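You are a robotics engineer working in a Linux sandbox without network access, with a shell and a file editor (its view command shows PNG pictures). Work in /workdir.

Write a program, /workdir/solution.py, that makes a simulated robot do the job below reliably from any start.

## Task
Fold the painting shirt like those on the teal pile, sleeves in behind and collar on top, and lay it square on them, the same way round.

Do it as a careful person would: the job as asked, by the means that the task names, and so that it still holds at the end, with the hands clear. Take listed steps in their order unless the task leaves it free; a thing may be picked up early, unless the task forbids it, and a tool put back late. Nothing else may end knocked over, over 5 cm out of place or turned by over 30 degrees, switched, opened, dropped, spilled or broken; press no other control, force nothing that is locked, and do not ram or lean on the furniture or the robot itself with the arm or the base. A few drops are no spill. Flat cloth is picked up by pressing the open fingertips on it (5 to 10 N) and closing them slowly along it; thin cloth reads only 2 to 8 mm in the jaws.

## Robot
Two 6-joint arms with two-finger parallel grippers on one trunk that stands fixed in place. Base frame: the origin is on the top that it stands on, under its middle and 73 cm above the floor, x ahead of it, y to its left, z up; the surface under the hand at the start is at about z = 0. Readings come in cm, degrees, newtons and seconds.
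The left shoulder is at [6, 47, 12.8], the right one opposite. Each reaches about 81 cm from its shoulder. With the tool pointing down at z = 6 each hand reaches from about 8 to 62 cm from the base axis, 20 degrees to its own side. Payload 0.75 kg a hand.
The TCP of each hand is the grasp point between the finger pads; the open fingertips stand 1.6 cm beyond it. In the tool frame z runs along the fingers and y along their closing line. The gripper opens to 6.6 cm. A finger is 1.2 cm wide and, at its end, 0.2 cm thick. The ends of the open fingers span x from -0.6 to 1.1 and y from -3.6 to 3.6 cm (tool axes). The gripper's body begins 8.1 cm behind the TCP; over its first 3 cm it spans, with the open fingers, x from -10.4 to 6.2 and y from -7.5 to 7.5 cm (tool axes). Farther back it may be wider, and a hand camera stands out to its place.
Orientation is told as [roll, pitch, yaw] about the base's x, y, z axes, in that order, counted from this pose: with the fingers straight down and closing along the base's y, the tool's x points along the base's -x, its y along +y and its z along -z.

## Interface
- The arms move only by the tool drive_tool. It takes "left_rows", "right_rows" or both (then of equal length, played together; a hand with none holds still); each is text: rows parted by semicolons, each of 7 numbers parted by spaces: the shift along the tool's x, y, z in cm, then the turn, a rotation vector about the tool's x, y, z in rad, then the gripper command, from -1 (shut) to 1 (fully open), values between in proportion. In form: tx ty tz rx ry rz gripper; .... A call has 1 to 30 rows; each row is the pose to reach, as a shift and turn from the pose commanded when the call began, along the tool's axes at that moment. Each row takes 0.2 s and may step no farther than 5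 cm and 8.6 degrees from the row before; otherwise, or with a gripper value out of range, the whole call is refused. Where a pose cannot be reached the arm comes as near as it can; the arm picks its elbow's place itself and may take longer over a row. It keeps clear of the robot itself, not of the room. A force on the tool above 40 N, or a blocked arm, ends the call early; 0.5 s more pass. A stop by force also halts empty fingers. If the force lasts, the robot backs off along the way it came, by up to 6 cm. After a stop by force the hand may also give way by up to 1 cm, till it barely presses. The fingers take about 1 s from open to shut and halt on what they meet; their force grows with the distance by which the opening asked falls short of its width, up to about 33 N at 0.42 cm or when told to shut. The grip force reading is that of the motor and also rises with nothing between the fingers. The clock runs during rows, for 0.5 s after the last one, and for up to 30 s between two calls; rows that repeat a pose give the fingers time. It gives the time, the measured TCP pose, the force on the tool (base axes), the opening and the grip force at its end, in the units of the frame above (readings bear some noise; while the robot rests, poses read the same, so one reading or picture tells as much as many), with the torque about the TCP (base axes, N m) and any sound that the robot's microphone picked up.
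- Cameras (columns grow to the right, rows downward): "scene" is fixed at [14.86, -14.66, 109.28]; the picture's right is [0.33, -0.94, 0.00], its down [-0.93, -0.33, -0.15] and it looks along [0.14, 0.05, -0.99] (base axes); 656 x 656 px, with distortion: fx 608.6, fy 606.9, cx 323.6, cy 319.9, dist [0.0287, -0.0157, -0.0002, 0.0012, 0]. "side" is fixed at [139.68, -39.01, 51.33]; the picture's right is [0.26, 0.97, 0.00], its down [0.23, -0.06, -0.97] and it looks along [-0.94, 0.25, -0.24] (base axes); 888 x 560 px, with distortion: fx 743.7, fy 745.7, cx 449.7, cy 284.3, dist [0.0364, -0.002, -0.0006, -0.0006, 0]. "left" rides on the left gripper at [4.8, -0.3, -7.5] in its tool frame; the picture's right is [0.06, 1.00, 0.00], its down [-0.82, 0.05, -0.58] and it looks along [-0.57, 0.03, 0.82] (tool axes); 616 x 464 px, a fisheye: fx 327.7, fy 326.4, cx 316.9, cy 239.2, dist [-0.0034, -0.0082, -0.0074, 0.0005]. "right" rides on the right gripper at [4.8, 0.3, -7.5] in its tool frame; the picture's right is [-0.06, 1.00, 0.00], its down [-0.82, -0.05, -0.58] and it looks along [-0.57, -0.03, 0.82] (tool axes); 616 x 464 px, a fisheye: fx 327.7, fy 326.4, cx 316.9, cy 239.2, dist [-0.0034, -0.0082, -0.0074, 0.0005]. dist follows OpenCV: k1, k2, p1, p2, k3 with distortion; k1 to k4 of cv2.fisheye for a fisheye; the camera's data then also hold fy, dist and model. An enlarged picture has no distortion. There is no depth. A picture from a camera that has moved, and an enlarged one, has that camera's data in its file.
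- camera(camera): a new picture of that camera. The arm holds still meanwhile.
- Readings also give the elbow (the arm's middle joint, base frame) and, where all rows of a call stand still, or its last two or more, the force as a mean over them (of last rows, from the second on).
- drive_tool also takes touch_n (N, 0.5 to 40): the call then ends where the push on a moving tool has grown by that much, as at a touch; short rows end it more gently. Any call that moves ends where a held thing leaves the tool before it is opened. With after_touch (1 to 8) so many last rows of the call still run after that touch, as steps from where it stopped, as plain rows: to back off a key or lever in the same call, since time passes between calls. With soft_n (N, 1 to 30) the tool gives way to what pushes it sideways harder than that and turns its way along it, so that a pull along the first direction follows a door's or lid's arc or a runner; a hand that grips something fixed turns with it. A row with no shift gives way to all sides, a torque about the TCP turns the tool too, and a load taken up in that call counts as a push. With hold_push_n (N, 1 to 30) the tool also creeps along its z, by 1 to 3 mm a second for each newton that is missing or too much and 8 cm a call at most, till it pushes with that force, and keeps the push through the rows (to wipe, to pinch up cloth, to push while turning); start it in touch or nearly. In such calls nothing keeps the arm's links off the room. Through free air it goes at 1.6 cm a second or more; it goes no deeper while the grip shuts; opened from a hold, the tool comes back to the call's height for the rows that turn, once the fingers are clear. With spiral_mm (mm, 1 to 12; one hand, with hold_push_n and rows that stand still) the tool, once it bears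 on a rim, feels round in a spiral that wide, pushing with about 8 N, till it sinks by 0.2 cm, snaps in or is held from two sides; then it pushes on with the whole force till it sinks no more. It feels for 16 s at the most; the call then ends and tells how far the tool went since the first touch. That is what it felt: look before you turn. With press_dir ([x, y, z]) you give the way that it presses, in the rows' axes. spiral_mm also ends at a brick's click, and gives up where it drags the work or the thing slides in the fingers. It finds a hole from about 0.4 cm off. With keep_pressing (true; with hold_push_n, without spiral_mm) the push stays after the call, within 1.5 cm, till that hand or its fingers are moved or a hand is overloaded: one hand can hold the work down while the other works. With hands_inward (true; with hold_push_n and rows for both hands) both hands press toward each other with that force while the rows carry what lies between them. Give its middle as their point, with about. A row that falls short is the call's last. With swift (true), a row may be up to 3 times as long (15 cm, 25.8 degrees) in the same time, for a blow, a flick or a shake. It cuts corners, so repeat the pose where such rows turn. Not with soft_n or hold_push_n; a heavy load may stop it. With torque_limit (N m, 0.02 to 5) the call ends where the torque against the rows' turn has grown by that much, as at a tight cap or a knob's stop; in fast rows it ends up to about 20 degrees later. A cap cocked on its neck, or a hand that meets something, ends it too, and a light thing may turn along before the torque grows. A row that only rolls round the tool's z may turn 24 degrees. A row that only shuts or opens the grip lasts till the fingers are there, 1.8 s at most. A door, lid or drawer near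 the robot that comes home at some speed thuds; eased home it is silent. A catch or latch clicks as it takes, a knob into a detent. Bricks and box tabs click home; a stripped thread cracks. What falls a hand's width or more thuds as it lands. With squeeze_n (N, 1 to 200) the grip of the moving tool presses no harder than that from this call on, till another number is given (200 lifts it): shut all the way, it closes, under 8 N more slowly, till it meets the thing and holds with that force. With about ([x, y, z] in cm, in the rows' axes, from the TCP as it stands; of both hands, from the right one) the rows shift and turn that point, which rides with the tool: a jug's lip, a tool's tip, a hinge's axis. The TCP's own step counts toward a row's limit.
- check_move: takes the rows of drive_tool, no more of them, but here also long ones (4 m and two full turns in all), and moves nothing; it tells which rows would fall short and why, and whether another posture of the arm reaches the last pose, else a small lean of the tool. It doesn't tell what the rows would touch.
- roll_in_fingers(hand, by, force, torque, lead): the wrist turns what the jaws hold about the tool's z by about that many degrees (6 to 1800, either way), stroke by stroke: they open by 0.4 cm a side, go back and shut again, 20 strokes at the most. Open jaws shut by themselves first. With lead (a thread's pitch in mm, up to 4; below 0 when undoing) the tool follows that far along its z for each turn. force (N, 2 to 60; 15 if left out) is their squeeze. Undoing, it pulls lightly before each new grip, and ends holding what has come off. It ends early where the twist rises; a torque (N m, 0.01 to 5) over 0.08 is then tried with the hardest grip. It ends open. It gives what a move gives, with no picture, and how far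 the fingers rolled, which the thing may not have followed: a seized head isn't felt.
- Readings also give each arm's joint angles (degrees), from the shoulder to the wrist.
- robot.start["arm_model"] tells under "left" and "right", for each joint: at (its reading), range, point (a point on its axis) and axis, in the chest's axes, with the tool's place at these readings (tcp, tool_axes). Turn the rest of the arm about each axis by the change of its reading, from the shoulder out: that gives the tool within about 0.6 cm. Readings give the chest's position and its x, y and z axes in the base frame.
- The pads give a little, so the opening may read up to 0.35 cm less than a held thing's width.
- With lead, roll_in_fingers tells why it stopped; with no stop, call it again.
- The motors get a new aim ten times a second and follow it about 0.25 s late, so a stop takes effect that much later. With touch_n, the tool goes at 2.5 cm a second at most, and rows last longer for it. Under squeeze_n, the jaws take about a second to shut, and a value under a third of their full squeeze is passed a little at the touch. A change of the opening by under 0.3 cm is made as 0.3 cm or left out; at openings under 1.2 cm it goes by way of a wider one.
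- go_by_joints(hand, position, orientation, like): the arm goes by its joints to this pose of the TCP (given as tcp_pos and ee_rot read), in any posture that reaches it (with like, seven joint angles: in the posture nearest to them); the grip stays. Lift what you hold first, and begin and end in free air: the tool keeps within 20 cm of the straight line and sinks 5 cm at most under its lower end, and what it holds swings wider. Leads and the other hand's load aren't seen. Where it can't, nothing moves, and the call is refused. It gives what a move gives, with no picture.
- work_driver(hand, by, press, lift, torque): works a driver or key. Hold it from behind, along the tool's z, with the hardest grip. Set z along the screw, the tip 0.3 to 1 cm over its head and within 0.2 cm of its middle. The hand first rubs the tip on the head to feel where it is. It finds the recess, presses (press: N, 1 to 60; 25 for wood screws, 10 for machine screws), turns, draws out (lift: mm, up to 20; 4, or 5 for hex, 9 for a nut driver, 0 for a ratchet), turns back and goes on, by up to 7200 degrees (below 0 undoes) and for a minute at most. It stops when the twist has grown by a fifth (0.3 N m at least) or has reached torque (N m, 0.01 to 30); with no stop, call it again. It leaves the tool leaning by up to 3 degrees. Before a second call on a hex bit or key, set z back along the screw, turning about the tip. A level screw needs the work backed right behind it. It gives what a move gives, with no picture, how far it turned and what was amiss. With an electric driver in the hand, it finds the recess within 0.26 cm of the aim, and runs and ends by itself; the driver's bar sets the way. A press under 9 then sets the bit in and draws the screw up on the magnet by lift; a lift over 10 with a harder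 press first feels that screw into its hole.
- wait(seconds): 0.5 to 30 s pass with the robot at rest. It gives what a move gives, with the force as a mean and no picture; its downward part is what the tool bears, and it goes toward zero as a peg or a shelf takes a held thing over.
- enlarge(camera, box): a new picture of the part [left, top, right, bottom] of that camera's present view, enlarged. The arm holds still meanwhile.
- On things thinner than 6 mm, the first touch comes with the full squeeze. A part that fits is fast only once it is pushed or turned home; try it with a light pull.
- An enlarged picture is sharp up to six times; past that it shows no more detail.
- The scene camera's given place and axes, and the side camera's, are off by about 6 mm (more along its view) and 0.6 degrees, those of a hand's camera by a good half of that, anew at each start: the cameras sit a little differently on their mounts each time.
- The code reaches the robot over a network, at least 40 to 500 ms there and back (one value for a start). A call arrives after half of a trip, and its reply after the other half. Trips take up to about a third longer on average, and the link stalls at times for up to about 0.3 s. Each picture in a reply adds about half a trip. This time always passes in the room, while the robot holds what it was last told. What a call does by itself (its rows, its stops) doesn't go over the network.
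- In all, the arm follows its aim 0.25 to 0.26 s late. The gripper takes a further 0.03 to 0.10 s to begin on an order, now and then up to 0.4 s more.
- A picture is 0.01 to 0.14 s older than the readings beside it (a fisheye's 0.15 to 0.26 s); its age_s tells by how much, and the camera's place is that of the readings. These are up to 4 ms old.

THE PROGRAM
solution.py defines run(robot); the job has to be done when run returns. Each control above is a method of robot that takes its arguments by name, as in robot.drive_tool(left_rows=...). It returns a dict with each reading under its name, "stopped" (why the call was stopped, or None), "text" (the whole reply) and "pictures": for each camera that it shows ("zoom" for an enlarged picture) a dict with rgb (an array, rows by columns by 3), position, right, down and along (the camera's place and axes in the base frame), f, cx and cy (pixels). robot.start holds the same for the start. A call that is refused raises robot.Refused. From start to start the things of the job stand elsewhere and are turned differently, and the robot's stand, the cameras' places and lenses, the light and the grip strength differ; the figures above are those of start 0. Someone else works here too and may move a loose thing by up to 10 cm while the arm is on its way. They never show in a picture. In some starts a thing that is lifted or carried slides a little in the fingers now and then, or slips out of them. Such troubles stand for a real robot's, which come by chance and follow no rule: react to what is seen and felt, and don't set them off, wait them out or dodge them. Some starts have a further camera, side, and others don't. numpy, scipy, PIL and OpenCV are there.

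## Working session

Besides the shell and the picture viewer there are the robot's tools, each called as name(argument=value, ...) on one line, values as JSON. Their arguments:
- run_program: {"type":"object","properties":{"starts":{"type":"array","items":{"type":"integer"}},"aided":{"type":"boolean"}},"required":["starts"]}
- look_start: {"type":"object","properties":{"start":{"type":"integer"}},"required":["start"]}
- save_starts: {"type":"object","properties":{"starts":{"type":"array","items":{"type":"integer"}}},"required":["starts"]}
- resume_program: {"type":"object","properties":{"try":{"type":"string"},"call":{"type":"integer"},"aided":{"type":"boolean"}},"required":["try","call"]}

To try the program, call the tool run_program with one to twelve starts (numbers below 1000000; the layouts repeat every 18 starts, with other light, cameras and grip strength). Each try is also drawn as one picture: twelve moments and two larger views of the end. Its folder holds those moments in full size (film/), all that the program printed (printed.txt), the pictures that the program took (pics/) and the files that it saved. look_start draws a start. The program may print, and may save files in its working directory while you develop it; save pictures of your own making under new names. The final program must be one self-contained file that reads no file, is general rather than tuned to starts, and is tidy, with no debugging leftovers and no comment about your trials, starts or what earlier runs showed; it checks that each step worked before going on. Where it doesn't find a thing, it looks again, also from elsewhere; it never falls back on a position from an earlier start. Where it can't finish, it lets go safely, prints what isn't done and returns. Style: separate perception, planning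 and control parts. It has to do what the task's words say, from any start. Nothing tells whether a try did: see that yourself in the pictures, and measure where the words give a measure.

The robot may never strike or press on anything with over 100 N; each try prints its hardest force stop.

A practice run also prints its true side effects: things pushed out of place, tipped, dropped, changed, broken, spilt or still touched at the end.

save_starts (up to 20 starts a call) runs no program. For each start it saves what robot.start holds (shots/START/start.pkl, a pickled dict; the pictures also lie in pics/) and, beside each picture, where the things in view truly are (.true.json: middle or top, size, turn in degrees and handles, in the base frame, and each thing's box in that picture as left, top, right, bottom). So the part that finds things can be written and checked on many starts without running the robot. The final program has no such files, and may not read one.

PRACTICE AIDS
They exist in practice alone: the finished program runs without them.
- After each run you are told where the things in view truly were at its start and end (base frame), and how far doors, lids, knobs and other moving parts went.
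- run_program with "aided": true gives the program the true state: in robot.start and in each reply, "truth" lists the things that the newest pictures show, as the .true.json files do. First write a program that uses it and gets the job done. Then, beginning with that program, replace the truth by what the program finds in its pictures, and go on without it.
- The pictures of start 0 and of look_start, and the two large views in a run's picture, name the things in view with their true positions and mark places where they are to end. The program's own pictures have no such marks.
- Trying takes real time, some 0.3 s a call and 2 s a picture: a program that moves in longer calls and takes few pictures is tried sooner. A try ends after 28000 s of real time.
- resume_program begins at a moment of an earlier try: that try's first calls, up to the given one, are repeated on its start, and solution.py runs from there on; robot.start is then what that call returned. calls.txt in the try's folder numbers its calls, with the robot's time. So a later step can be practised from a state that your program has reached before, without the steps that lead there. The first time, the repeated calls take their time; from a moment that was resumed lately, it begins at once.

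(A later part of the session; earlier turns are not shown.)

```bash
cd /workdir && cat dev/s4_plan.py
```

```text
# ---------------------------------------------------------------------------
# Planning: sliding the pile
# ---------------------------------------------------------------------------

PUSH_LEANS = (15.0, 20.0, 25.0, 30.0, 35.0)
PUSH_TILT = 3.0
PUSH_HEIGHT = 1.1
PUSH_RUN_UP = 2.5
MOST_SLANT = 5.0
FRICTION_RADIUS = 8.6
DOCK_FARTHEST = 41.5
AXLE = 6.0

# Furniture may stand beside the table, behind and to the left of this point.
ROOM_CORNER = np.array([23.0, 60.0])
ROBOT_FEET = ((np.zeros(2), MAST_FOOT), *((SHOULDER[hand][:2], 11.5) for hand in HANDS))


@dataclass(frozen=True)
class Push:
    """An arc along which two fingertips can slide the pile without losing it; way is counted from its heading."""
    start: Place
    way: float
    length: float
    turn: float

    @classmethod
    def between(cls, start, end):
        chord, turn = end.origin - start.origin, wrapped(end.heading - start.heading)
        return cls(start, bearing(chord) - start.heading - turn / 2,
                   max(np.linalg.norm(chord) / np.sinc(turn / 360.0), 1e-3), turn)

    def place(self, share=1.0):
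        turn = share * self.turn
        chord = share * self.length * np.sinc(turn / 360.0) * direction(self.start.heading + self.way + turn / 2)
        return Place(self.start.origin + chord, self.start.heading + turn)

    def first_part(self):
        """As much of the push as can be made without a look."""
        share = 1.0 if self.length < 32.0 else 1.0 - 20.0 / self.length
        return Push(self.start, self.way, share * self.length, share * self.turn)

    @property
    def slant(self):
        return wrapped(self.way, 90.0)

    @property
    def face(self):
        """Half the depth and half the width of the pile as seen by the fingers."""
        return PILE_HALF if round((self.way - self.slant) / 90.0) % 2 == 0 else PILE_HALF[::-1]

    @property
    def contact(self):
        """Where the line of the needed force meets the pushed side, to the left of its middle."""
        return -np.radians(self.turn) / self.length * FRICTION_RADIUS ** 2

    @property
    def crowding(self):
        """By how much the wrist has too little room at the start."""
        tip, way = self.fingers(0.0, PUSH_RUN_UP)
        wrist = tip - 5.5 * direction(way)
        return max(9.0 - np.linalg.norm(np.maximum((wrist - ROOM_CORNER) * [1, -1], 0.0)), 0.0)

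    @property
    def cost(self):
        """Pushes on the rounded fold or on the collar end tend to shift the shirts against each other."""
        end = {0: 10.0, 2: 30.0}.get(round((self.way - self.slant) / 90.0) % 4, 0.0)
        return 15.0 + self.length + 0.3 * self.slant ** 2 + 0.15 * self.contact ** 2 + 3.0 * self.crowding + end

    def fingers(self, share, back=0.0):
        """The point between the fingertips, and the way they push."""
        place, limit = self.place(share), self.face[1] - 5.2
        facing = Place(place.origin, place.heading + self.way - self.slant)
        return facing.point(-self.face[0] - 0.8 - back, np.clip(self.contact, -limit, limit)), facing.heading

    def stages(self, run_up=PUSH_RUN_UP):
        return [(0.0, run_up)] + [(share, 0.0) for share in np.linspace(0, 1, 7)] + [(1.0, PUSH_RUN_UP)]

    def steady(self):
        return abs(self.slant) < MOST_SLANT and abs(self.contact) < self.face[1] - 4.0

    def pusher(self):
        """The hand and the lean with which the whole push is within reach, or None."""
        stages = [self.fingers(share, back) for share, back in self.stages()[::2]]
        for lean in PUSH_LEANS:
            for hand in HANDS:
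                if all(within_reach(hand, at_height(tip, PUSH_HEIGHT), pointing(push_lean(lean, way)[None]))[0]
                       and (lean < 24.0 or motor_leads(hand, tip, way)) for tip, way in stages):
                    return hand, lean
        return None

    def path(self, run_up):
        hand, lean = self.pusher()
        stages = [self.fingers(share, back) for share, back in self.stages(run_up)]
        tip, middle = stages[4]
        yaw = middle if all(motor_leads(hand, *stage) for stage in stages[::2]) else middle + 180.0
        natural = bearing(outward(hand, tip))
        yaw = natural + wrapped(yaw - natural)
        return hand, [hand_pose(hand, at_height(tip, PUSH_HEIGHT), yaw + way - middle, push_lean(lean, way))
                      for tip, way in stages]

    def clear(self, bounds, obstacles):
        for share, back in self.stages():
            place, (tip, _) = self.place(share), self.fingers(share, back)
            if np.any(place.origin > np.maximum(bounds, self.start.origin + 0.01)):
                return False
            if any(outside(place, PILE_HALF, foot) < min(radius + 1.0, outside(self.start, PILE_HALF, foot) - 0.3)
                   for foot, radius in ROBOT_FEET):
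                return False
            if len(obstacles) and (np.linalg.norm(obstacles - tip, axis=1).min() < 5.0
                               or (share > 0.3 and outside(place, PILE_HALF, obstacles).min() < 1.0)):
                return False
        return self.pusher() is not None


def push_lean(lean, way):
    """The fingertips lead, so that they meet the lowest shirt alone; the one nearer the table's edge is kept higher."""
    across = direction(way - 90.0)
    return lean * direction(way) + PUSH_TILT * across[0] * across


def motor_leads(hand, tip, way):
    """Whether the wrist rolls far enough to turn the gripper's motor that way, where a lean lifts it."""
    return abs(wrapped(way - bearing(outward(hand, tip)))) < WRIST_ROLL - 5.0


def plan_pushes(start, goals, bounds, obstacles=(), most=3):
    """The cheapest few pushes that take the pile to one of the goals (place, cost), or None.

    bounds limits the x and y of its middle, so that it stays on the table; obstacles are points to keep off.
    """
    origins, headings = np.array([goal.origin for goal, _ in goals]), np.array([goal.heading for goal, _ in goals])
    fringe = [(0.0, [])]
    for count in range(most):
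        options = []
        for cost, pushes in fringe:
            place = pushes[-1].place() if pushes else start
            slants = bearing((origins - place.origin).T) - (headings + place.heading) / 2
            for goal, extra in (goals[k] for k in np.flatnonzero(np.abs(wrapped(slants, 90.0)) < MOST_SLANT)):
                last = Push.between(place, goal)
                if last.steady():
                    options.append((cost + last.cost + extra, pushes + [last]))
        for _, pushes in sorted(options, key=lambda option: option[0]):
            if all(push.clear(bounds, obstacles) for push in pushes[::-1]):
                return pushes
        lengths = np.arange(3.0, 30.0, 1.5 + 2.5 * count)
        fringe = [(cost + push.cost, pushes + [push])
                  for cost, pushes in fringe if not pushes or pushes[-1].clear(bounds, obstacles)
                  for way in (0.0, 90.0, 180.0, 270.0) for bend in np.linspace(-4.2, 4.2, 15 - 8 * min(count, 1))
                  for length in lengths
                  for push in [Push(pushes[-1].place() if pushes else start, way, length, bend * length)]
                  if push.steady() and count + 1 < most]
    return None


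def docked(pile, packet, spare=0.0):
    """Whether the pile lies ahead of the packet so that this one can be pinched and drawn onto it."""
    corners = pile.local(packet.place.points(packet.half * [[1.0, 0.7], [1.0, -0.7]]))
    reach = np.linalg.norm(pile.point(8.8, -6.5) - SHOULDER["right"][:2])
    return (4.2 + spare < -PILE_HALF[0] - corners[:, 0].max() < 16.0 - spare
            and abs(corners[:, 1].mean()) < 5.5 - 2.0 * spare and abs(wrapped(pile.heading - packet.place.heading)) < 20.0
            and pile.origin[0] < DOCK_FARTHEST + 2.0 - spare and reach < 70.0 - 2.0 * spare)


def dock_goals(packet):
    axle, heading = packet.place.point(-AXLE), packet.place.heading
    goals = [(Place(axle + (AXLE + packet.half[0] + gap + PILE_HALF[0]) * direction(heading + swing), heading + swing + skew),
              0.6 * abs(swing + skew + 4.0) + abs(skew + 4.0) + 1.5 * abs(gap - 6.5))
             for gap in (6.0, 7.0, 8.5) for swing in np.arange(-12.0, 13.0, 4.0) for skew in (-7.0, -4.0, 0.0)]
    return [(place, cost + 3.0 * max(place.origin[0] - DOCK_FARTHEST + 2.5, 0.0))
            for place, cost in goals if docked(place, packet, 1.2) and place.origin[0] < DOCK_FARTHEST]


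def goals_near(place, shift=1.1, turn=7.0):
    return [(Place(place.origin + [x * shift, y * shift], place.heading + k * turn), 4.0 * (abs(x) + abs(y) + abs(k)))
            for x in (-1, 0, 1) for y in (-1, 0, 1) for k in (-1, 0, 1)]


# ---------------------------------------------------------------------------
# Planning: pinches and the ways that the cloth is taken along
# ---------------------------------------------------------------------------

OTHER = {"left": "right", "right": "left"}
LAY_REACH = 12.5
LAY_SLACK = 1.0
CUFF_LINE = 9.8
HEM_GRIP = 40.0
HEM_LINE = 10.5
HEM_STROKE = 1.5
HALF_FOLD_LINE = 24.4
COLLAR_SLANT = 25.0
COLLAR_INSIDE = (3.6, 2.8)
COLLAR_RAISE = 11.0
COLLAR_ARC = 0.42
COLLAR_WIDEN = 0.3
TOWED = Place(np.array([12.0, -17.5]), 30.0)
TOW_LAG = 12.0
CORNER_INSIDE = {"left": 3.4, "right": 2.8}
CLIMB_STRETCH = 0.5
FLOWER_LAG = np.array([0.9, -0.3])
CLIMB_WIDEN = 0.5

# The hands' x, z, forward lean and slack: the hem swings out and is drawn back over the table, face down.
LIFT = ((36.0, 20.0, 0.0, 0.0), (40.0, 38.0, 10.0, 0.0), (44.0, 46.0, 25.0, 0.0))
SWING = ((52.0, 41.0, 50.0, 0.0), (56.0, 39.0, 85.0, 0.0), (56.0, 35.0, 80.0, 0.0), (46.0, 31.0, 80.0, 0.0),
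         (36.0, 20.0, 65.0, 0.0))
LANDING = ((28.0, 11.0, 35.0, 0.0), (24.0, 7.5, 20.0, 0.4), (20.5, 3.5, 10.0, 0.9), (18.5, 1.3, 5.0, 1.0),
           (13.3, 1.0, 0.0, 0.0))

# Where the point between the hands is, and how far they have turned about it.
HALF_TURN = ((35.0, 4.0, 42.0, 50.0), (31.0, 8.0, 34.0, 105.0), (31.0, 5.0, 12.0, 105.0), (31.0, -3.0, 1.5, 105.0))
TURNED_COLLAR = Place(np.array([30.0, -7.0]), 75.0)

# How far the packet has yet to go, the grips' height and, where it is looked at, the flower's.
# Held high, the packet hardly drags at the pile's top shirt.
CLIMB = ((22.0, 8.5, None), (14.0, 12.5, None), (5.9, 12.5, 9.5), (3.7, 10.0, None), (2.1, 7.8, 7.1), (0.0, 5.5, None))


@dataclass
class Pinch:
    """A pinch of an edge: one fingertip stays on the cloth at spot, and the other sweeps the edge toward it."""
    pose: Pose
    spot: np.ndarray
    out: np.ndarray
    opening: float
    inward: np.ndarray

    def varied(self, tilt, farther_in=0.0):
        """The same pinch with the sweeping fingertip lower, and moved into the cloth."""
        shift = farther_in * self.inward
        return replace(self, spot=self.spot + shift, pose=tool_pose(self.pose.tip + at_height(shift, 0.0), self.pose.yaw,
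                                                                    self.pose.lean - tilt * self.out))


def edge_pinch(hand, edge, out, inside, opening, lean=(0.0, 0.0), near=None, z=0.0):
    out = unit(out)
    spot = np.asarray(edge, float) - inside * out
    middle = spot + out * opening / 2
    shut = hand_pose(hand, at_height(spot, z), jaw_yaw(hand, middle, out, near), lean, level=True)
    return Pinch(hand_pose(hand, at_height(middle, z), shut.yaw, shut.lean, level=True), spot, out, opening, -out)


def lean_apart(hand, distance):
    """The lean that keeps two grippers clear of each other whose fingertips are so far apart."""
    return np.array([0.0, -SIDE[hand]]) * np.clip(2.6 * (26.5 - distance), 0.0, 32.0)


def pair_pinches(edges):
    """A pinch for each hand at the two edges (point, way out), the left hand's first."""
    apart = np.linalg.norm(edges[0][0] - edges[1][0]) - 2.0
    return {hand: edge_pinch(hand, point, out, 2.7, 4.6, lean_apart(hand, apart), near=-75.0 * SIDE[hand])
            for hand, (point, out) in zip(HANDS, edges)}


def shoulder_pinches(neckline, reaches):
    """A pinch for each hand on the shoulders, so far along them, and where on the open shirt's edge that is."""
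    reaches = {side: min(along, LAY_REACH) for side, along in reaches.items()}
    sides = sorted(reaches, key=lambda side: -neckline.shoulder(side, reaches[side])[0][1])
    return (pair_pinches([neckline.shoulder(side, reaches[side]) for side in sides]),
            {hand: resampled(HALF_SHIRT, [reaches[side]])[0] - [4.6, 0.5] for hand, side in zip(HANDS, sides)})


def tip_pinches(mask, skip):
    """Pinches of two tips that are far apart, passing over so many of the best pairs, and the hold between them."""
    tips = outer_tips(mask, np.zeros(2))
    pairs = sorted(((left, right) for left in tips for right in tips if left[0][1] > right[0][1] + 14.0),
                   key=lambda pair: -np.linalg.norm(pair[0][0] - pair[1][0]))
    pinches = first_feasible(pair_pinches, [(pair,) for pair in pairs[skip:] + pairs[:skip]])
    half = np.clip(np.linalg.norm(pinches["left"].spot - pinches["right"].spot) / 2, 7.0, 20.0)
    return pinches, {hand: np.array([0.0, half]) for hand in HANDS}


def laying_line(pile):
    """The y along which the shirt is laid, so that its sleeve stays clear of the pile."""
    return np.clip(pile.points(PILE_HALF * [[-1, -1], [0, -1]])[:, 1].min() - 29.0, -3.0, 0.0)


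def setting_down_paths(poses):
    """Lowers what hangs from these hands so that it is drawn out on the table."""
    start = 14.0 if len(poses) == 2 else -8.0
    return {hand: [hand_pose(hand, point, -90.0 * SIDE[hand]) for point in
                   ((38.0, SIDE[hand] * start, min(pose.tip[2], 36.0)), (24.0, SIDE[hand] * 15.0, 2.0))]
            for hand, pose in poses.items()}


def remedies(sprawl):
    """What may help a shirt that lies lengthwise, short of laying it anew; a hand stands for the sleeve on its side."""
    if area(sprawl.mask) < 1000.0:
        return []
    rumpled = max(sprawl.faults[name] for name in ("body", "wrinkles", "beyond")) > 1.0
    short = [hand for hand in sorted(HANDS, key=lambda hand: sprawl.reaches[SIDE[hand]])
             if sprawl.reaches[SIDE[hand]] < LAY_REACH or (not rumpled and sprawl.spread.tucked(SIDE[hand]) > MOST_TUCKED)]
    return short + ["brush"] * bool(short) + ["collar"] * bool(sprawl.faults["collar"] > 1.0 and not rumpled)


def lay_paths(holds, middle, stages):
    """The stages as poses of the hands that hold the shoulders; a little slack lets the sleeves land outward."""
    apart = holds["left"][1] + holds["right"][1]
    most = np.clip((apart - 15.0) / 2, 0.0, 4.0 * LAY_SLACK)
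    return {hand: [hand_pose(hand, [x + ahead * (z < 15.0), middle + SIDE[hand] * (out - most * slack), z], -90.0 * SIDE[hand],
                             lean_apart(hand, apart - 2 * most * slack) + [lean, 0.0])
                   for x, z, lean, slack in stages]
            for hand, (ahead, out) in holds.items()}


def half_turn_paths(holds):
    """Sets the shoulders down turned so far that each hand will next take the other one."""
    half = (holds["left"][1] + holds["right"][1]) / 2
    lean = max(np.linalg.norm(lean_apart("left", 2.0 * half)), 10.0)
    return {hand: [hand_pose(hand, at_height([x, y] + SIDE[hand] * half * direction(90.0 - turn), z),
                             -90.0 * SIDE[hand] - turn, -SIDE[hand] * lean * direction(90.0 - turn))
                   for x, y, z, turn in HALF_TURN] for hand in HANDS}


def drag_plan(tip, out, end, z=0.0):
    """The hand, the pinch and the path that drag the cloth by a tip to the given end."""
    def by(hand):
        goal = np.array([end[0], SIDE[hand] * max(SIDE[hand] * end[1], -16.0)])
        if np.linalg.norm(tip - SHOULDER[hand][:2]) > (60.0 if hand == "right" else 68.0):
            raise Setback(f"the {hand} hand can't reach the shirt")
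        pinch, way = edge_pinch(hand, tip, out, 3.0, 5.0, z=z), unit(goal - tip)
        yaw = pinch.pose.yaw + np.clip(wrapped(bearing(way) - bearing(out)), -60.0, 60.0)
        side = np.array([goal[0], tip[1] + 0.55 * (goal[1] - tip[1])])
        return hand, pinch, [hand_pose(hand, at_height(pinch.spot, z + 6.0), pinch.pose.yaw, pinch.pose.lean)] + [
            hand_pose(hand, at_height(point, up), yaw) for point, up in ((side, z + 7.0), (goal - 2.0 * way, 5.0), (goal, 1.5))]

    return first_feasible(by, [("right",), ("left",)])


def draw_apart_plan(mask, skip):
    """Drags a heap by a tip toward the side with more room, which brings out the shoulders."""
    side = -1.0 if GRID[mask][:, 1].mean() > -8.0 else 1.0
    tips = outer_tips(mask, np.array([0.1, 0.33 * side]))
    return first_feasible(drag_plan, [(tip, out, (28.0, 12.0 if side > 0 else np.clip(tip[1] - 20.0, -32.0, -19.0)))
                                      for tip, out in tips[skip:] + tips[:skip]])


def shift_plan(mask, shift):
    """Drags the cloth by a leading tip so that it moves by about that much."""
    return first_feasible(drag_plan, [(tip, out, np.clip(tip + shift + 4.0 * unit(shift), (17.0, -32.0), (44.0, 22.0)))
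                                      for tip, out in outer_tips(mask, 3.0 * unit(shift))])


def trailing_paths(place):
    """Both hands slide the body away from the collar, which draws out what is tucked under there."""
    return {hand: [hand_pose(hand, at_height(place.point(ahead, SIDE[hand] * 12.5), 0.3), -55.0 * SIDE[hand])
                   for ahead in np.arange(24.0, 33.1, 1.5)] for hand in HANDS}


def brush_paths(place):
    """Both hands stroke from the middle of the back outward, which turns out sleeves that lie on it."""
    return {hand: [hand_pose(hand, at_height(place.point(11.0, SIDE[hand] * out), 0.6), place.heading - 90.0 * SIDE[hand],
                             [0.0, -30.0 * SIDE[hand]] @ place.axes) for out in np.arange(5.5, 22.0, 1.0)]
            for hand in HANDS}


def working_place(own, aside):
    """Where the shirt should lie to have its own side folded: shifted toward the hand that has to reach across."""
    return Place(np.array([5.8, -SIDE[own] * aside]), 0.0)


def folding_place(own):
    """Where the shirt is pulled by the side that is held; the second side's pull leaves the collar in the middle."""
    return working_place(own, 3.0) if own == "left" else Place(np.array([5.8, 0.0]), 4.0)


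def slide_paths(spread, goal, folded):
    """Two fingertips pressed on the leading side, near its ends, take the shirt to the goal."""
    place = spread.place
    far = "left" if goal.point(25.0)[1] > place.point(25.0)[1] else "right"
    side = SIDE[far]
    out = -0.5 if side in folded else min(spread.side(side, 36.0), HEM[1]) - 2.2
    spots = {far: (36.0, side * out), OTHER[far]: (7.5, side * 7.2)}
    length = max(np.linalg.norm(goal.points(spot) - place.points(spot)) for spot in spots.values())
    stages = [Place(place.origin + share * (goal.origin - place.origin),
                    place.heading + share * (goal.heading - place.heading))
              for share in np.linspace(0.0, 1.0, 2 + int(length / 1.5))]
    paths = {}
    for hand, spot in spots.items():
        ends = [hand_pose(hand, at_height(end.points(spot), 0.3), bearing(outward(hand, goal.points(spot))))
                for end in (place, goal)]
        lean = max((end.lean for end in ends), key=np.linalg.norm)
        paths[hand] = [hand_pose(hand, at_height(stage.points(spot), 0.3), ends[1].yaw, lean) for stage in stages]
    return paths


def first_feasible(plan, choices):
    """The plan for the first of the choices that the arms can carry out."""
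    for choice in choices:
        try:
            return plan(*choice)
        except Setback:
            continue
    raise Setback("the cloth is out of reach")


def side_pinches(spread, own):
    """The own hand takes the cuff; the other reaches across for the side, near the hem."""
    side, place = SIDE[own], spread.place
    grip = min(HEM_GRIP, spread.hem(12.0 * side) - 2.4)

    def across(ahead, slant):
        edge = place.point(ahead, side * spread.side(side, ahead))
        return edge_pinch(OTHER[own], edge, direction(place.heading + side * slant), 2.4, 4.6, z=0.2)

    return {own: edge_pinch(own, place.points(spread.cuff(side)), [-0.1, side] @ place.axes, 2.2, 4.6),
            OTHER[own]: first_feasible(across, [(grip - short, slant) for short in (0.0, 3.0)
                                                for slant in (118.0, 130.0, 140.0)])}


def pull_paths(place, goal, grips):
    """Lifts what is held a little and pulls the shirt by it from place to goal."""
    return {hand: [hand_pose(hand, at_height(where.points(place.local(grip.tip[:2])), 2.0), grip.yaw, grip.lean)
                   for where in (place, goal)] for hand, grip in grips.items()}


def side_fold_paths(place, own, grips):
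    """Arcs that turn the side that is held over its fold line."""
    side, paths = SIDE[own], {}
    for hand, grip in grips.items():
        ahead, out = place.local(grip.tip[:2])
        line, rest, trail = (CUFF_LINE, 1.6, 22.0) if hand == own else (HEM_LINE, 2.0, 0.0)
        radius = side * out - line
        height = radius + 1.0 if hand != own else 0.9 * radius
        paths[hand] = [hand_pose(hand, at_height(place.point(ahead, side * (line + radius * np.cos(np.pi * share))),
                                                 height * np.sin(np.pi * share) + rest * share),
                                 grip.yaw, grip.lean + [0.0, -side * trail * share] @ place.axes)
                       for share in (0.2, 0.33, 0.5, 0.67, 0.8, 0.92, 1.0)]
    return paths


def collar_pinches(strip):
    """Pinches of the strip's two corners at the collar end, each through the body and the side that lies on it."""
    pinches = {}
    for hand in HANDS:
        side = SIDE[hand]
        aside = side * (strip.side(side, 6.0) - COLLAR_INSIDE[1])
        spot = strip.place.point(strip.top(aside) + COLLAR_INSIDE[0], aside)
        yaw = strip.place.heading - side * (90.0 + COLLAR_SLANT)
        pinches[hand] = edge_pinch(hand, spot, direction(yaw - 90.0 * side), 0.0, 5.2, 26.0 * direction(yaw), near=yaw)
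    return pinches


def raising_paths(grips):
    """Lifts the collar, which draws the hem back from the table's edge."""
    return {hand: [hand_pose(hand, grip.tip + [0.0, 0.0, share * COLLAR_RAISE], grip.yaw, grip.lean) for share in (0.3, 1.0)]
            for hand, grip in grips.items()}


def half_fold_paths(strip, grips, drawn_back):
    """Arcs that take the collar past the hem; the jaws end as the mirror image of how they began."""
    paths = {}
    for hand, grip in grips.items():
        (ahead, out), side = strip.place.local(grip.tip[:2]), SIDE[hand]
        span, paths[hand] = 2.0 * (HALF_FOLD_LINE - ahead), []
        for share in (0.2, 0.35, 0.5, 0.65, 0.8, 0.92, 1.0):
            tip = strip.place.point(ahead - drawn_back + span * share, out + side * COLLAR_WIDEN * share)
            height = 2.3 * share + COLLAR_ARC * span * max(np.sin(np.pi * share), 0.0) ** 0.8
            yaw = grip.yaw + 2.0 * COLLAR_SLANT * side * share
            paths[hand].append(hand_pose(hand, at_height(tip, height), yaw, 30.0 * direction(yaw)))
    return paths


def towed(packet):
    place = packet.place
    return np.all(np.less(Place(place.point(-AXLE), place.heading).differs(TOWED), (7.0, 15.0))) and dock_goals(packet)


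def tow_pinch(packet):
    place = packet.place
    return edge_pinch("right", place.point(packet.half[0]), direction(place.heading), 2.6, 5.0,
                      near=wrapped(place.heading - 280.0) + 30.0).varied(5.0)


def tow_path(packet, grip):
    """Takes the packet by its fold, like a cart by its shaft, round to the place behind the dock."""
    place, heading = packet.place, wrapped(packet.place.heading - 280.0) + 280.0
    start = place.point(-AXLE)
    corner = place.point(-AXLE + np.clip(start[0] - 31.0, 0.0, 16.0))
    course = heading + wrapped(bearing(TOWED.origin - corner) - heading, 180.0)
    if np.linalg.norm(TOWED.origin - corner) < 5.0:
        course = heading
    final = TOWED.heading + 360.0 + np.clip(0.3 * (TOWED.heading + 360.0 - course), -TOW_LAG, TOW_LAG)
    shaft = place.local(grip.tip[:2]) + [AXLE, 0.0]
    stops = [(start, heading)]
    for axle, first, last in ((corner, heading, course), (TOWED.origin, course, final)):
        stops += [(axle, way) for way in np.linspace(first, last, 2 + int(abs(last - first) / 10))]
    return [hand_pose("right", at_height(Place(axle, way).points(shaft), 1.8), grip.yaw + way - heading)
            for axle, way in stops], direction(final)


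def surface(pile, point):
    """How high the table or the pile is under the point."""
    return PILE_TOP * np.clip(1.0 - outside(pile, PILE_HALF, point) / 4.0, 0.0, 1.0)


def corner_pinches(packet, pile):
    """Pinches near both ends of the fold; the left jaws close askew, so that their wrist can lean away from the robot."""
    place, pinches = packet.place, {}
    for hand, way, lean in (("left", np.clip(12.0, place.heading - 25.0, place.heading), 20.0), ("right", place.heading, -28.0)):
        edge = place.point(packet.half[0], SIDE[hand] * (packet.half[1] - CORNER_INSIDE[hand]))
        pinch = edge_pinch(hand, edge, direction(way), 2.6, 5.0, lean * direction(way - 90.0) - 7.0 * direction(way),
                           near=way - 90.0, z=surface(pile, edge))
        pinches[hand] = replace(pinch, inward=[-0.4, -0.8 * SIDE[hand]] @ place.axes)
    return pinches


def climb_poses(packet, grips, goal, short, z):
    """The hands at that height, with the packet's middle so far short of the goal.

    The more the way turns to the left, the more the right hand truly gains on the left one, which is made up for.
    """
    poses, skew = {}, np.clip(0.04 * (goal.heading - 21.0), 0.0, 0.6)
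    for hand, grip in grips.items():
        tip = goal.points(packet.place.local(grip.tip[:2])
                          + [SIDE[hand] * skew - CLIMB_STRETCH - short, SIDE[hand] * CLIMB_WIDEN])
        poses[hand] = hand_pose(hand, at_height(tip, z), grip.yaw + wrapped(goal.heading - packet.place.heading),
                                [0.0, -20.0 * SIDE[hand]] @ goal.axes)
    return poses


def lowered(pose, pile):
    """Where to let go of the fold when the way onto the pile is broken off."""
    drop = max(pose.tip[2] - CLIMB[-1][1], 0.0)
    return pose.shifted(at_height(0.4 * drop * direction(pile.heading), -drop))


def pull_off_plan(packet, pile):
    """Drags the shirt off the pile by the right side of its collar end."""
    edge = packet.place.point(-packet.half[0] + 5.0, -packet.half[1])
    return drag_plan(edge, direction(packet.place.heading - 90.0), (28.0, -32.0), surface(pile, edge))


def viewing_pose(hand, target):
    """A pose from which the hand's camera looks down on the target past the fingers, widest along x if it can."""
    choices = [(np.hypot(x, y) + 0.3 * turn - 1.6 * distance, -SIDE[hand] * (90.0 - turn), (x, y), distance)
               for x in range(-36, 37, 9) for y in range(-36, 37, 9) for turn in (0, 30, 60, 90)
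               for distance in (54.0, 46.0, 38.0)]
    for _, yaw, lean, distance in sorted(choices):
        axes = tool_pose([0, 0, 0], yaw, lean).axes
        sight = axes @ [-np.sin(np.radians(8.0)), 0.0, np.cos(np.radians(8.0))]
        tip = at_height(target, 0.0) - distance * sight + axes @ [-4.8, 0.0, 7.5 + FINGERTIP]
        if tip[0] > 14.0 and abs(tip[1]) < 58.0 and within_reach(hand, tip + [-1.0, 0.0, 0.5], axes[None, :, 2])[0]:
            return tool_pose(tip, yaw, lean)
    return None
```

```bash
cd /workdir && cat dev/s5_job.py
```

```text
# ---------------------------------------------------------------------------
# Control: looking
# ---------------------------------------------------------------------------

class Eyes:
    """Takes top views with the scene camera, and with the hands' cameras where that one doesn't see."""

    SEARCH = ((30.0, -20.0), (32.0, 45.0), (30.0, 15.0), (12.0, -15.0), (12.0, 18.0))

    def __init__(self, robot, arms):
        self.robot, self.arms = robot, arms
        self.error = np.zeros(6)

    def picture(self, camera):
        return self.robot.camera(camera=camera)["pictures"][camera]

    def calibrate(self):
        self.arms.park()
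        self.error = mounting_error(self.picture("scene"))

    def glance(self, z):
        return TopView.of(adjusted(self.picture("scene"), self.error), z)

    def from_above(self, z):
        self.arms.park()
        return self.glance(z)

    def from_hand(self, view, target, z):
        """The view with its gaps around the target filled in by the nearer hand's camera."""
        hand = "left" if target[1] > 8.0 else "right"
        pose = viewing_pose(hand, target)
        if pose is None:
            return view
        self.arms.go(hand, pose)
        self.arms.set_jaws([hand], FULL_OPENING)
        camera = self.picture(hand)
        self.arms.park()
        return view.filled_in(TopView.of(matched(camera, view, z), z))

    def shirt(self, pile, z=0.5):
        """A view that shows the whole shirt, and its mask."""
        view, search = self.from_above(z), iter(self.SEARCH)
        for _ in range(2):
            while view.shirt(pile) is None:
                target = next(search, None)
                if target is None:
                    raise Setback("the shirt is nowhere to be seen")
                view = self.from_hand(view, target, z)
            gap = view.cut_off(view.shirt(pile))
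            if len(gap) < 12:
                break
            view = self.from_hand(view, gap.mean(axis=0), z)
        return view, view.shirt(pile)

    def aim_at(self, poses, mask, z):
        """Lets the cameras of the hands, which are close over the poses, tell where the cloth's edge is."""
        for hand, pose in poses.items():
            self.arms.register(hand, edge_shift(self.picture(hand), mask, pose.tip[:2], z))

    def whole_stack(self):
        """A view of the pile with the shirt on it, and the mask of the ground that they cover."""
        view, mask = self.shirt(None, STACK_TOP)
        return view, footprint(mask, np.asarray(self.robot.start["pictures"]["scene"]["position"]), STACK_TOP)

    def stack(self, near=None, z=PILE_TOP):
        """The place of the topmost folded shirt, or None."""
        view = self.from_above(z)
        for target in ([] if near is None else [near.origin]) + [self.SEARCH[1], self.SEARCH[2], None]:
            place = find_stack(view, near)
            if target is None or (place is not None and whole_flower(view, place)):
                return place
            view = self.from_hand(view, target if place is None else place.origin, z)


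# ---------------------------------------------------------------------------
# The job
# ---------------------------------------------------------------------------

class Bench:
    """The arms, the eyes and what is known of the things, with the steps that all stages of the job share."""

    def __init__(self, robot):
        self.arms = Arms(robot)
        self.eyes = Eyes(robot, self.arms)
        self.pile = None
        self.laid = False
        self.patience = 1.0

    def get_ready(self):
        self.eyes.calibrate()
        self.pile = self.eyes.stack()
        if self.pile is None:
            raise Setback("the pile is nowhere to be seen")

    def check(self, faults, what):
        name = max(faults, key=faults.get)
        if faults[name] > self.patience:
            raise Setback(f"{what} ({name})")

    def look(self, z=0.5):
        """A view and the shirt's mask in it; the pile is sought anew if it isn't where it was."""
        view, mask = self.eyes.shirt(self.pile, z)
        if pile_moved(view, self.pile):
            self.pile = self.eyes.stack(self.pile) or self.pile
            view, mask = self.eyes.shirt(self.pile, z)
        return view, mask

    def packet(self):
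        """The folded shirt on the table and its mask, provided that it is neat."""
        view, mask = self.look(1.5)
        packet = fit_packet(view, mask)
        if packet is None:
            raise Setback("the flower isn't on top")
        self.check(packet.faults, "the folded shirt isn't neat")
        return packet, mask

    def pinch(self, pinches, mask, z=0.3, least=0.15):
        """Takes hold, after a close look at the mask's edge if there is a mask."""
        poses = {hand: pinch.pose for hand, pinch in pinches.items()}
        self.arms.hover(poses, self.arms.LOOK_HEIGHT)
        if mask is not None:
            self.eyes.aim_at(poses, mask, z)
        return self.arms.pinch(pinches, least)

    def drag(self, plan, mask):
        hand, pinch, path = plan
        self.laid = False
        self.pinch({hand: pinch}, mask)
        self.arms.follow({hand: path})
        self.arms.release({hand: unit(path[-1].tip[:2] - path[-2].tip[:2])}, opening=4.0, rise=10.0)

    def retried(self, step, *arguments):
        """Does the step, anew if the cloth doesn't stay in the jaws."""
        for _ in range(3):
            try:
                return step(*arguments)
            except Missed as miss:
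                print(f"Once more: {miss}")
                self.let_go()
        raise Setback("the jaws don't hold the cloth")

    def let_go(self):
        """Sets down whatever is held and lifts the open hands."""
        for step in (self.set_down, self.lift_off):
            try:
                step()
            except Setback as setback:
                print(f"While letting go: {setback}")

    def set_down(self):
        """Lowers cloth that hangs from the hands, drawing it out on the table."""
        held = [hand for hand in HANDS if self.arms.holds(hand) and self.arms.pose(hand).tip[2] > 14.0]
        if len(held) == 1:
            self.lift_off([OTHER[held[0]]])
            self.arms.park([OTHER[held[0]]])
        if held:
            self.arms.follow(setting_down_paths({hand: self.arms.pose(hand) for hand in held}))

    def lift_off(self, hands=HANDS):
        self.arms.set_jaws(hands, 4.0, 2)
        low = [hand for hand in hands if self.arms.aim[hand].tip[2] < 13.0]
        if low:
            self.arms.move({hand: self.arms.aim[hand].shifted([0, 0, 9.0]) for hand in low}, step=2.5)


class Spreader:
    """Gets the shirt to lie open and face down, with its collar toward the robot."""

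    MOVES = 20
    MIDDLE = np.array([30.0, -3.0])

    def __init__(self, bench):
        self.bench, self.arms = bench, bench.arms
        self.tried = set()
        self.searches = 0
        self.collar = None

    def run(self):
        """Returns the open shirt's place."""
        setbacks = 0
        for _ in range(self.MOVES):
            sprawl, self.collar = survey(*self.bench.look(), self.bench.laid, self.collar), None
            if sprawl.lengthwise and not sprawl.face_up and max(sprawl.faults.values()) < self.bench.patience:
                return sprawl.spread.place
            try:
                (self.reposition if setbacks % 3 == 2 else self.improve)(sprawl)
                setbacks = 0
            except Setback as setback:
                print(f"Spreading anew: {setback}")
                self.bench.let_go()
                setbacks += 1
        raise Setback("the shirt doesn't lie open")

    def improve(self, sprawl):
        if sprawl.neckline is None:
            self.seek_collar(sprawl.mask)
        elif sprawl.lengthwise and sprawl.face_up:
            self.turn_round(sprawl)
        elif not (sprawl.lengthwise and self.smooth(sprawl)):
            self.lay_out(*shoulder_pinches(sprawl.neckline, sprawl.reaches), sprawl.mask)
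            self.bench.laid = True

    def seek_collar(self, mask):
        """Drags the heap by a tip, or every third time shakes it out by two, to bring out the shoulders."""
        rounds, turn = divmod(self.searches, 3)
        self.searches += 1
        if turn < 2:
            self.bench.drag(draw_apart_plan(mask, rounds % 3), mask)
        else:
            self.lay_out(*tip_pinches(mask, rounds % 3), mask)

    def reposition(self, sprawl):
        """Takes the shirt to where the hands get a better hold of it."""
        if sprawl.lengthwise:
            self.arms.slide(slide_paths(sprawl.spread, Place(np.array([10.5, 0.0]), 0.0), ()))
        else:
            self.bench.drag(shift_plan(sprawl.mask, self.MIDDLE - GRID[sprawl.mask].mean(axis=0)), sprawl.mask)

    def smooth(self, sprawl):
        """Tries the next remedy for what lies on or under the body; returns whether there was one to try."""
        remedy = next((remedy for remedy in remedies(sprawl) if remedy not in self.tried), None)
        self.tried.add(remedy)
        if remedy == "brush":
            self.arms.stroke(brush_paths(sprawl.spread.place))
        elif remedy == "collar":
            self.arms.slide(trailing_paths(sprawl.spread.place))
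        elif remedy is not None:
            self.arms.slide(slide_paths(sprawl.spread, Place(np.array([7.0, -9.0 * SIDE[remedy]]), 0.0), ()))
        return remedy is not None

    def lift(self, pinches, holds, mask):
        """Hangs the shirt from both hands; returns the line along which there is room to lay it."""
        grips = self.bench.pinch(pinches, mask, least=0.205)
        self.bench.laid, self.tried = False, set()
        middle = laying_line(self.bench.pile)
        self.arms.follow({hand: [hand_pose(hand, at_height(grips[hand].tip, 8.0), grips[hand].yaw, grips[hand].lean)]
                          + path for hand, path in lay_paths(holds, middle, LIFT).items()})
        self.arms.check_grips(HANDS)
        return middle

    def lay_out(self, pinches, holds, mask):
        middle = self.lift(pinches, holds, mask)
        self.arms.follow(lay_paths(holds, middle, SWING + LANDING), step=3.0)
        self.arms.release({hand: [-3.0, 2.4 * SIDE[hand]] for hand in HANDS}, opening=2.6)

    def turn_round(self, sprawl):
        pinches, holds = shoulder_pinches(sprawl.neckline, sprawl.reaches)
        self.lift(pinches, holds, sprawl.mask)
        self.arms.follow(half_turn_paths(holds), step=3.0)
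        self.arms.release({hand: [0.0, -2.0] for hand in HANDS}, opening=2.6)
        self.collar = TURNED_COLLAR


class Folder:
    """Folds the open shirt: one side in, the other side in, and the collar over to the hem."""

    def __init__(self, bench):
        self.bench, self.arms = bench, bench.arms

    def run(self, place):
        place = self.bench.retried(self.fold_side, place, "left", ())
        place = self.bench.retried(self.fold_side, place, "right", (1,))
        self.bench.retried(self.fold_in_half, place)

    def locate(self, heading, folded):
        spread = fit_shirt(*self.bench.look(), (heading - 12.0, heading + 12.0), folded)
        for side in folded:
            self.bench.check(side_fold_faults(spread, side), "the first side isn't folded well")
        return spread

    def held_place(self, goal, folded):
        """Where the shirt has got to in a pull; it trails the hands by the slack that its sleeve had."""
        view = self.bench.eyes.glance(0.5)
        mask = view.cloth & polygon_mask(goal.points([(-5.0, -30.0), (-5.0, 30.0), (50.0, 22.0), (50.0, -22.0)]))
        place = fit_shirt(view, mask & (outside(self.bench.pile, PILE_HALF, GRID) > 2.2), (goal.heading,), folded).place
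        return place if np.all(np.less(place.differs(goal), (7.0, 12.0))) else goal

    def fold_side(self, place, own, folded):
        """Folds the own hand's side in, given which sides are folded already; returns the shirt's new place."""
        spread, start, goal = self.locate(place.heading, folded), working_place(own, 9.0), folding_place(own)
        for _ in range(2):
            if max(np.linalg.norm(spread.place.point(ahead) - start.point(ahead)) for ahead in (0.0, HEM_GRIP)) > 3.0:
                self.arms.slide(slide_paths(spread, start, folded))
                spread = self.locate(start.heading, folded)
        grips = self.bench.pinch(side_pinches(spread, own), spread.mask, 0.5)
        paths = pull_paths(spread.place, goal, grips)
        self.arms.carry(paths, step=2.0)
        place = self.held_place(goal, folded)
        self.arms.carry(side_fold_paths(place, own, {hand: path[-1] for hand, path in paths.items()}), step=2.5)
        self.arms.release({own: [0.0, -2.0 * SIDE[own]] @ place.axes,
                           OTHER[own]: [0.0, -HEM_STROKE * SIDE[own]] @ place.axes})
        return place

    def fold_in_half(self, place):
        strip = fit_strip(Spread(place, self.bench.look()[1]))
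        self.bench.check(strip_faults(strip), "the sides aren't folded well")
        grips = self.bench.pinch(collar_pinches(strip), strip.mask, least=0.28)
        self.arms.carry(raising_paths(grips), step=2.5)
        raised = Spread(strip.place, self.bench.eyes.glance(0.5).cloth & grown(strip.mask, 2.0))
        drawn_back = np.clip(max(strip.length(), HEM[0] - 0.6) - raised.length(), 0.0, 0.7 * COLLAR_RAISE)
        self.arms.carry(half_fold_paths(strip, grips, drawn_back), step=2.5)
        self.arms.release({hand: 3.0 * direction(strip.place.heading + 0.7 * COLLAR_SLANT * SIDE[hand]) for hand in HANDS})


class Stacker:
    """Gets the folded shirt onto the pile, which only one hand reaches where it stands.

    The shirt would come apart if it hung from the hands. So it is turned round on the table, the pile is slid up
    to it, both hands draw it onto the pile, and the pile is slid back to its place.
    """

    def __init__(self, bench):
        self.bench, self.arms, self.eyes = bench, bench.arms, bench.eyes
        self.home = None
        self.on_pile = None

    def run(self):
        packet, mask = self.turn_packet()
        self.dock_pile(packet, mask)
        self.lay_on_pile()

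    def undo(self):
        """Takes the shirt off the pile and slides the pile back, as far as these have been moved."""
        if self.on_pile is not None:
            self.bench.retried(self.bench.drag, pull_off_plan(self.on_pile, self.bench.pile), None)
            self.on_pile = None
        self.return_pile()

    def turn_packet(self):
        for _ in range(4):
            packet, mask = self.bench.packet()
            if towed(packet):
                return packet, mask
            try:
                grip = self.bench.pinch({"right": tow_pinch(packet)}, mask, 1.5, 0.25)["right"]
                path, out = tow_path(packet, grip)
                self.bench.laid = False
                self.arms.arrive({"right": path}, step=2.5)
                self.arms.release_edge(["right"], out)
            except Setback as setback:
                print(f"Turning anew: {setback}")
                self.bench.let_go()
        raise Setback("the folded shirt can't be turned round")

    def slide_pile(self, goals, arrived, find, obstacles=()):
        """Pushes the pile till it has arrived; find tells where it is, given where it should be."""
        bounds = np.maximum([DOCK_FARTHEST, 42.0], self.home.origin + 1.5)
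        run_up = PUSH_RUN_UP
        for _ in range(10):
            if arrived(self.bench.pile):
                return
            pushes = plan_pushes(self.bench.pile, goals, bounds, obstacles)
            if pushes is None:
                raise Setback("there is no way to slide the pile")
            push = pushes[0].first_part()
            try:
                self.arms.sweep(*push.path(run_up))
                self.bench.pile, run_up = find(push.place()) or push.place(), PUSH_RUN_UP
            except Setback as setback:
                print(f"Pushing anew: {setback}")
                self.bench.let_go()
                self.bench.pile = find(push.place(0.5)) or self.bench.pile
                if isinstance(setback, Perched):
                    run_up = PUSH_RUN_UP + 2.0
                elif self.bench.pile.differs(push.start)[0] < 1.0:
                    obstacles = np.array([*obstacles, push.fingers(0.0, run_up + 2.0)[0]])
        raise Setback("the pile doesn't go where it is pushed")

    def dock_pile(self, packet, mask):
        self.bench.pile = self.eyes.stack(self.bench.pile) or self.bench.pile
        self.home = self.home or self.bench.pile
        self.slide_pile(dock_goals(packet), lambda pile: docked(pile, packet), self.eyes.stack, outline(mask)[::4])

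    def climb(self, packet, grips):
        """Takes the fold up and along the pile; toward the end, the flower shows by how much the way is off."""
        goal = pile = self.bench.pile
        flower, to_go = packet.place.local(packet.flower.origin), -pile.local(packet.place.origin)[0]
        poses = {hand: grip.shifted([0, 0, 1.8]) for hand, grip in grips.items()}
        self.arms.move(poses, step=2.0)
        for short, z, flower_z in (stage for stage in CLIMB if stage[0] < max(to_go, 1.0)):
            poses = climb_poses(packet, grips, goal, short, z)
            self.arms.move(poses, step=2.0)
            if flower_z is not None:
                miss = flower_miss(self.eyes.glance(flower_z), pile.points(flower - FLOWER_LAG - [short, 0.0]))
                goal = Place(goal.origin + miss, goal.heading)
        self.arms.move(self.arms.settle(poses))

    def draw_on(self, packet, mask):
        """Draws the folded shirt onto the pile by the ends of its fold; returns whether it went all the way."""
        pile = self.bench.pile
        try:
            grips = self.bench.pinch(corner_pinches(packet, pile), mask, 1.5, 0.25)
            self.climb(packet, grips)
            self.arms.release_edge(HANDS, direction(pile.heading))
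        except Setback as setback:
            print(f"Drawing anew: {setback}")
            if any(map(self.arms.holds, HANDS)):
                self.arms.move({hand: lowered(self.arms.aim[hand], pile) for hand in HANDS}, step=2.0)
            self.bench.let_go()
            return False
        return True

    def lay_on_pile(self):
        pile = self.bench.pile
        for _ in range(4):
            packet, mask = (self.on_pile, None) if self.on_pile else self.bench.packet()
            arrived = self.draw_on(packet, mask)
            view, mask = self.eyes.whole_stack()
            self.on_pile = followed(packet, view, pile)
            if self.on_pile is None:
                self.on_pile = Packet(pile, PILE_HALF, None, {})
                raise Setback("the shirt has come apart on the pile")
            if outside(pile, PILE_HALF, self.on_pile.place.point(packet.half[0])) > 3.0 and not arrived:
                self.on_pile = None
            if arrived:
                self.bench.check(stack_faults(view, mask, packet), "the shirt doesn't lie neatly on the pile")
                return
        raise Setback("the shirt can't be drawn onto the pile")

    def whole_stack(self, near):
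        return fit_box(self.eyes.whole_stack()[1], near.heading).place

    def return_pile(self):
        if self.home is not None:
            find = self.whole_stack if self.on_pile else self.eyes.stack
            self.bench.pile = find(self.bench.pile) or self.bench.pile
            self.slide_pile(goals_near(self.home), lambda place: np.all(np.less(place.differs(self.home), (2.6, 15.0))),
                            find, () if self.on_pile else outline(self.bench.look()[1])[::4])


def fold_and_stack(bench, attempts=6):
    bench.get_ready()
    stacker = Stacker(bench)
    for attempt in range(attempts):
        bench.patience = 1.0 + 0.05 * attempt
        try:
            stacker.undo()
            Folder(bench).run(Spreader(bench).run())
            stacker.run()
            break
        except Setback as setback:
            print(f"This attempt has failed: {setback}")
            bench.let_go()
    else:
        print("Not done: the shirt doesn't lie neatly folded on its pile.")
    stacker.return_pile()
    bench.arms.park()


def run(robot):
    bench = Bench(robot)
    try:
        fold_and_stack(bench)
    except Setback as setback:
        print(f"Not done: {setback}.")
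        bench.let_go()
```

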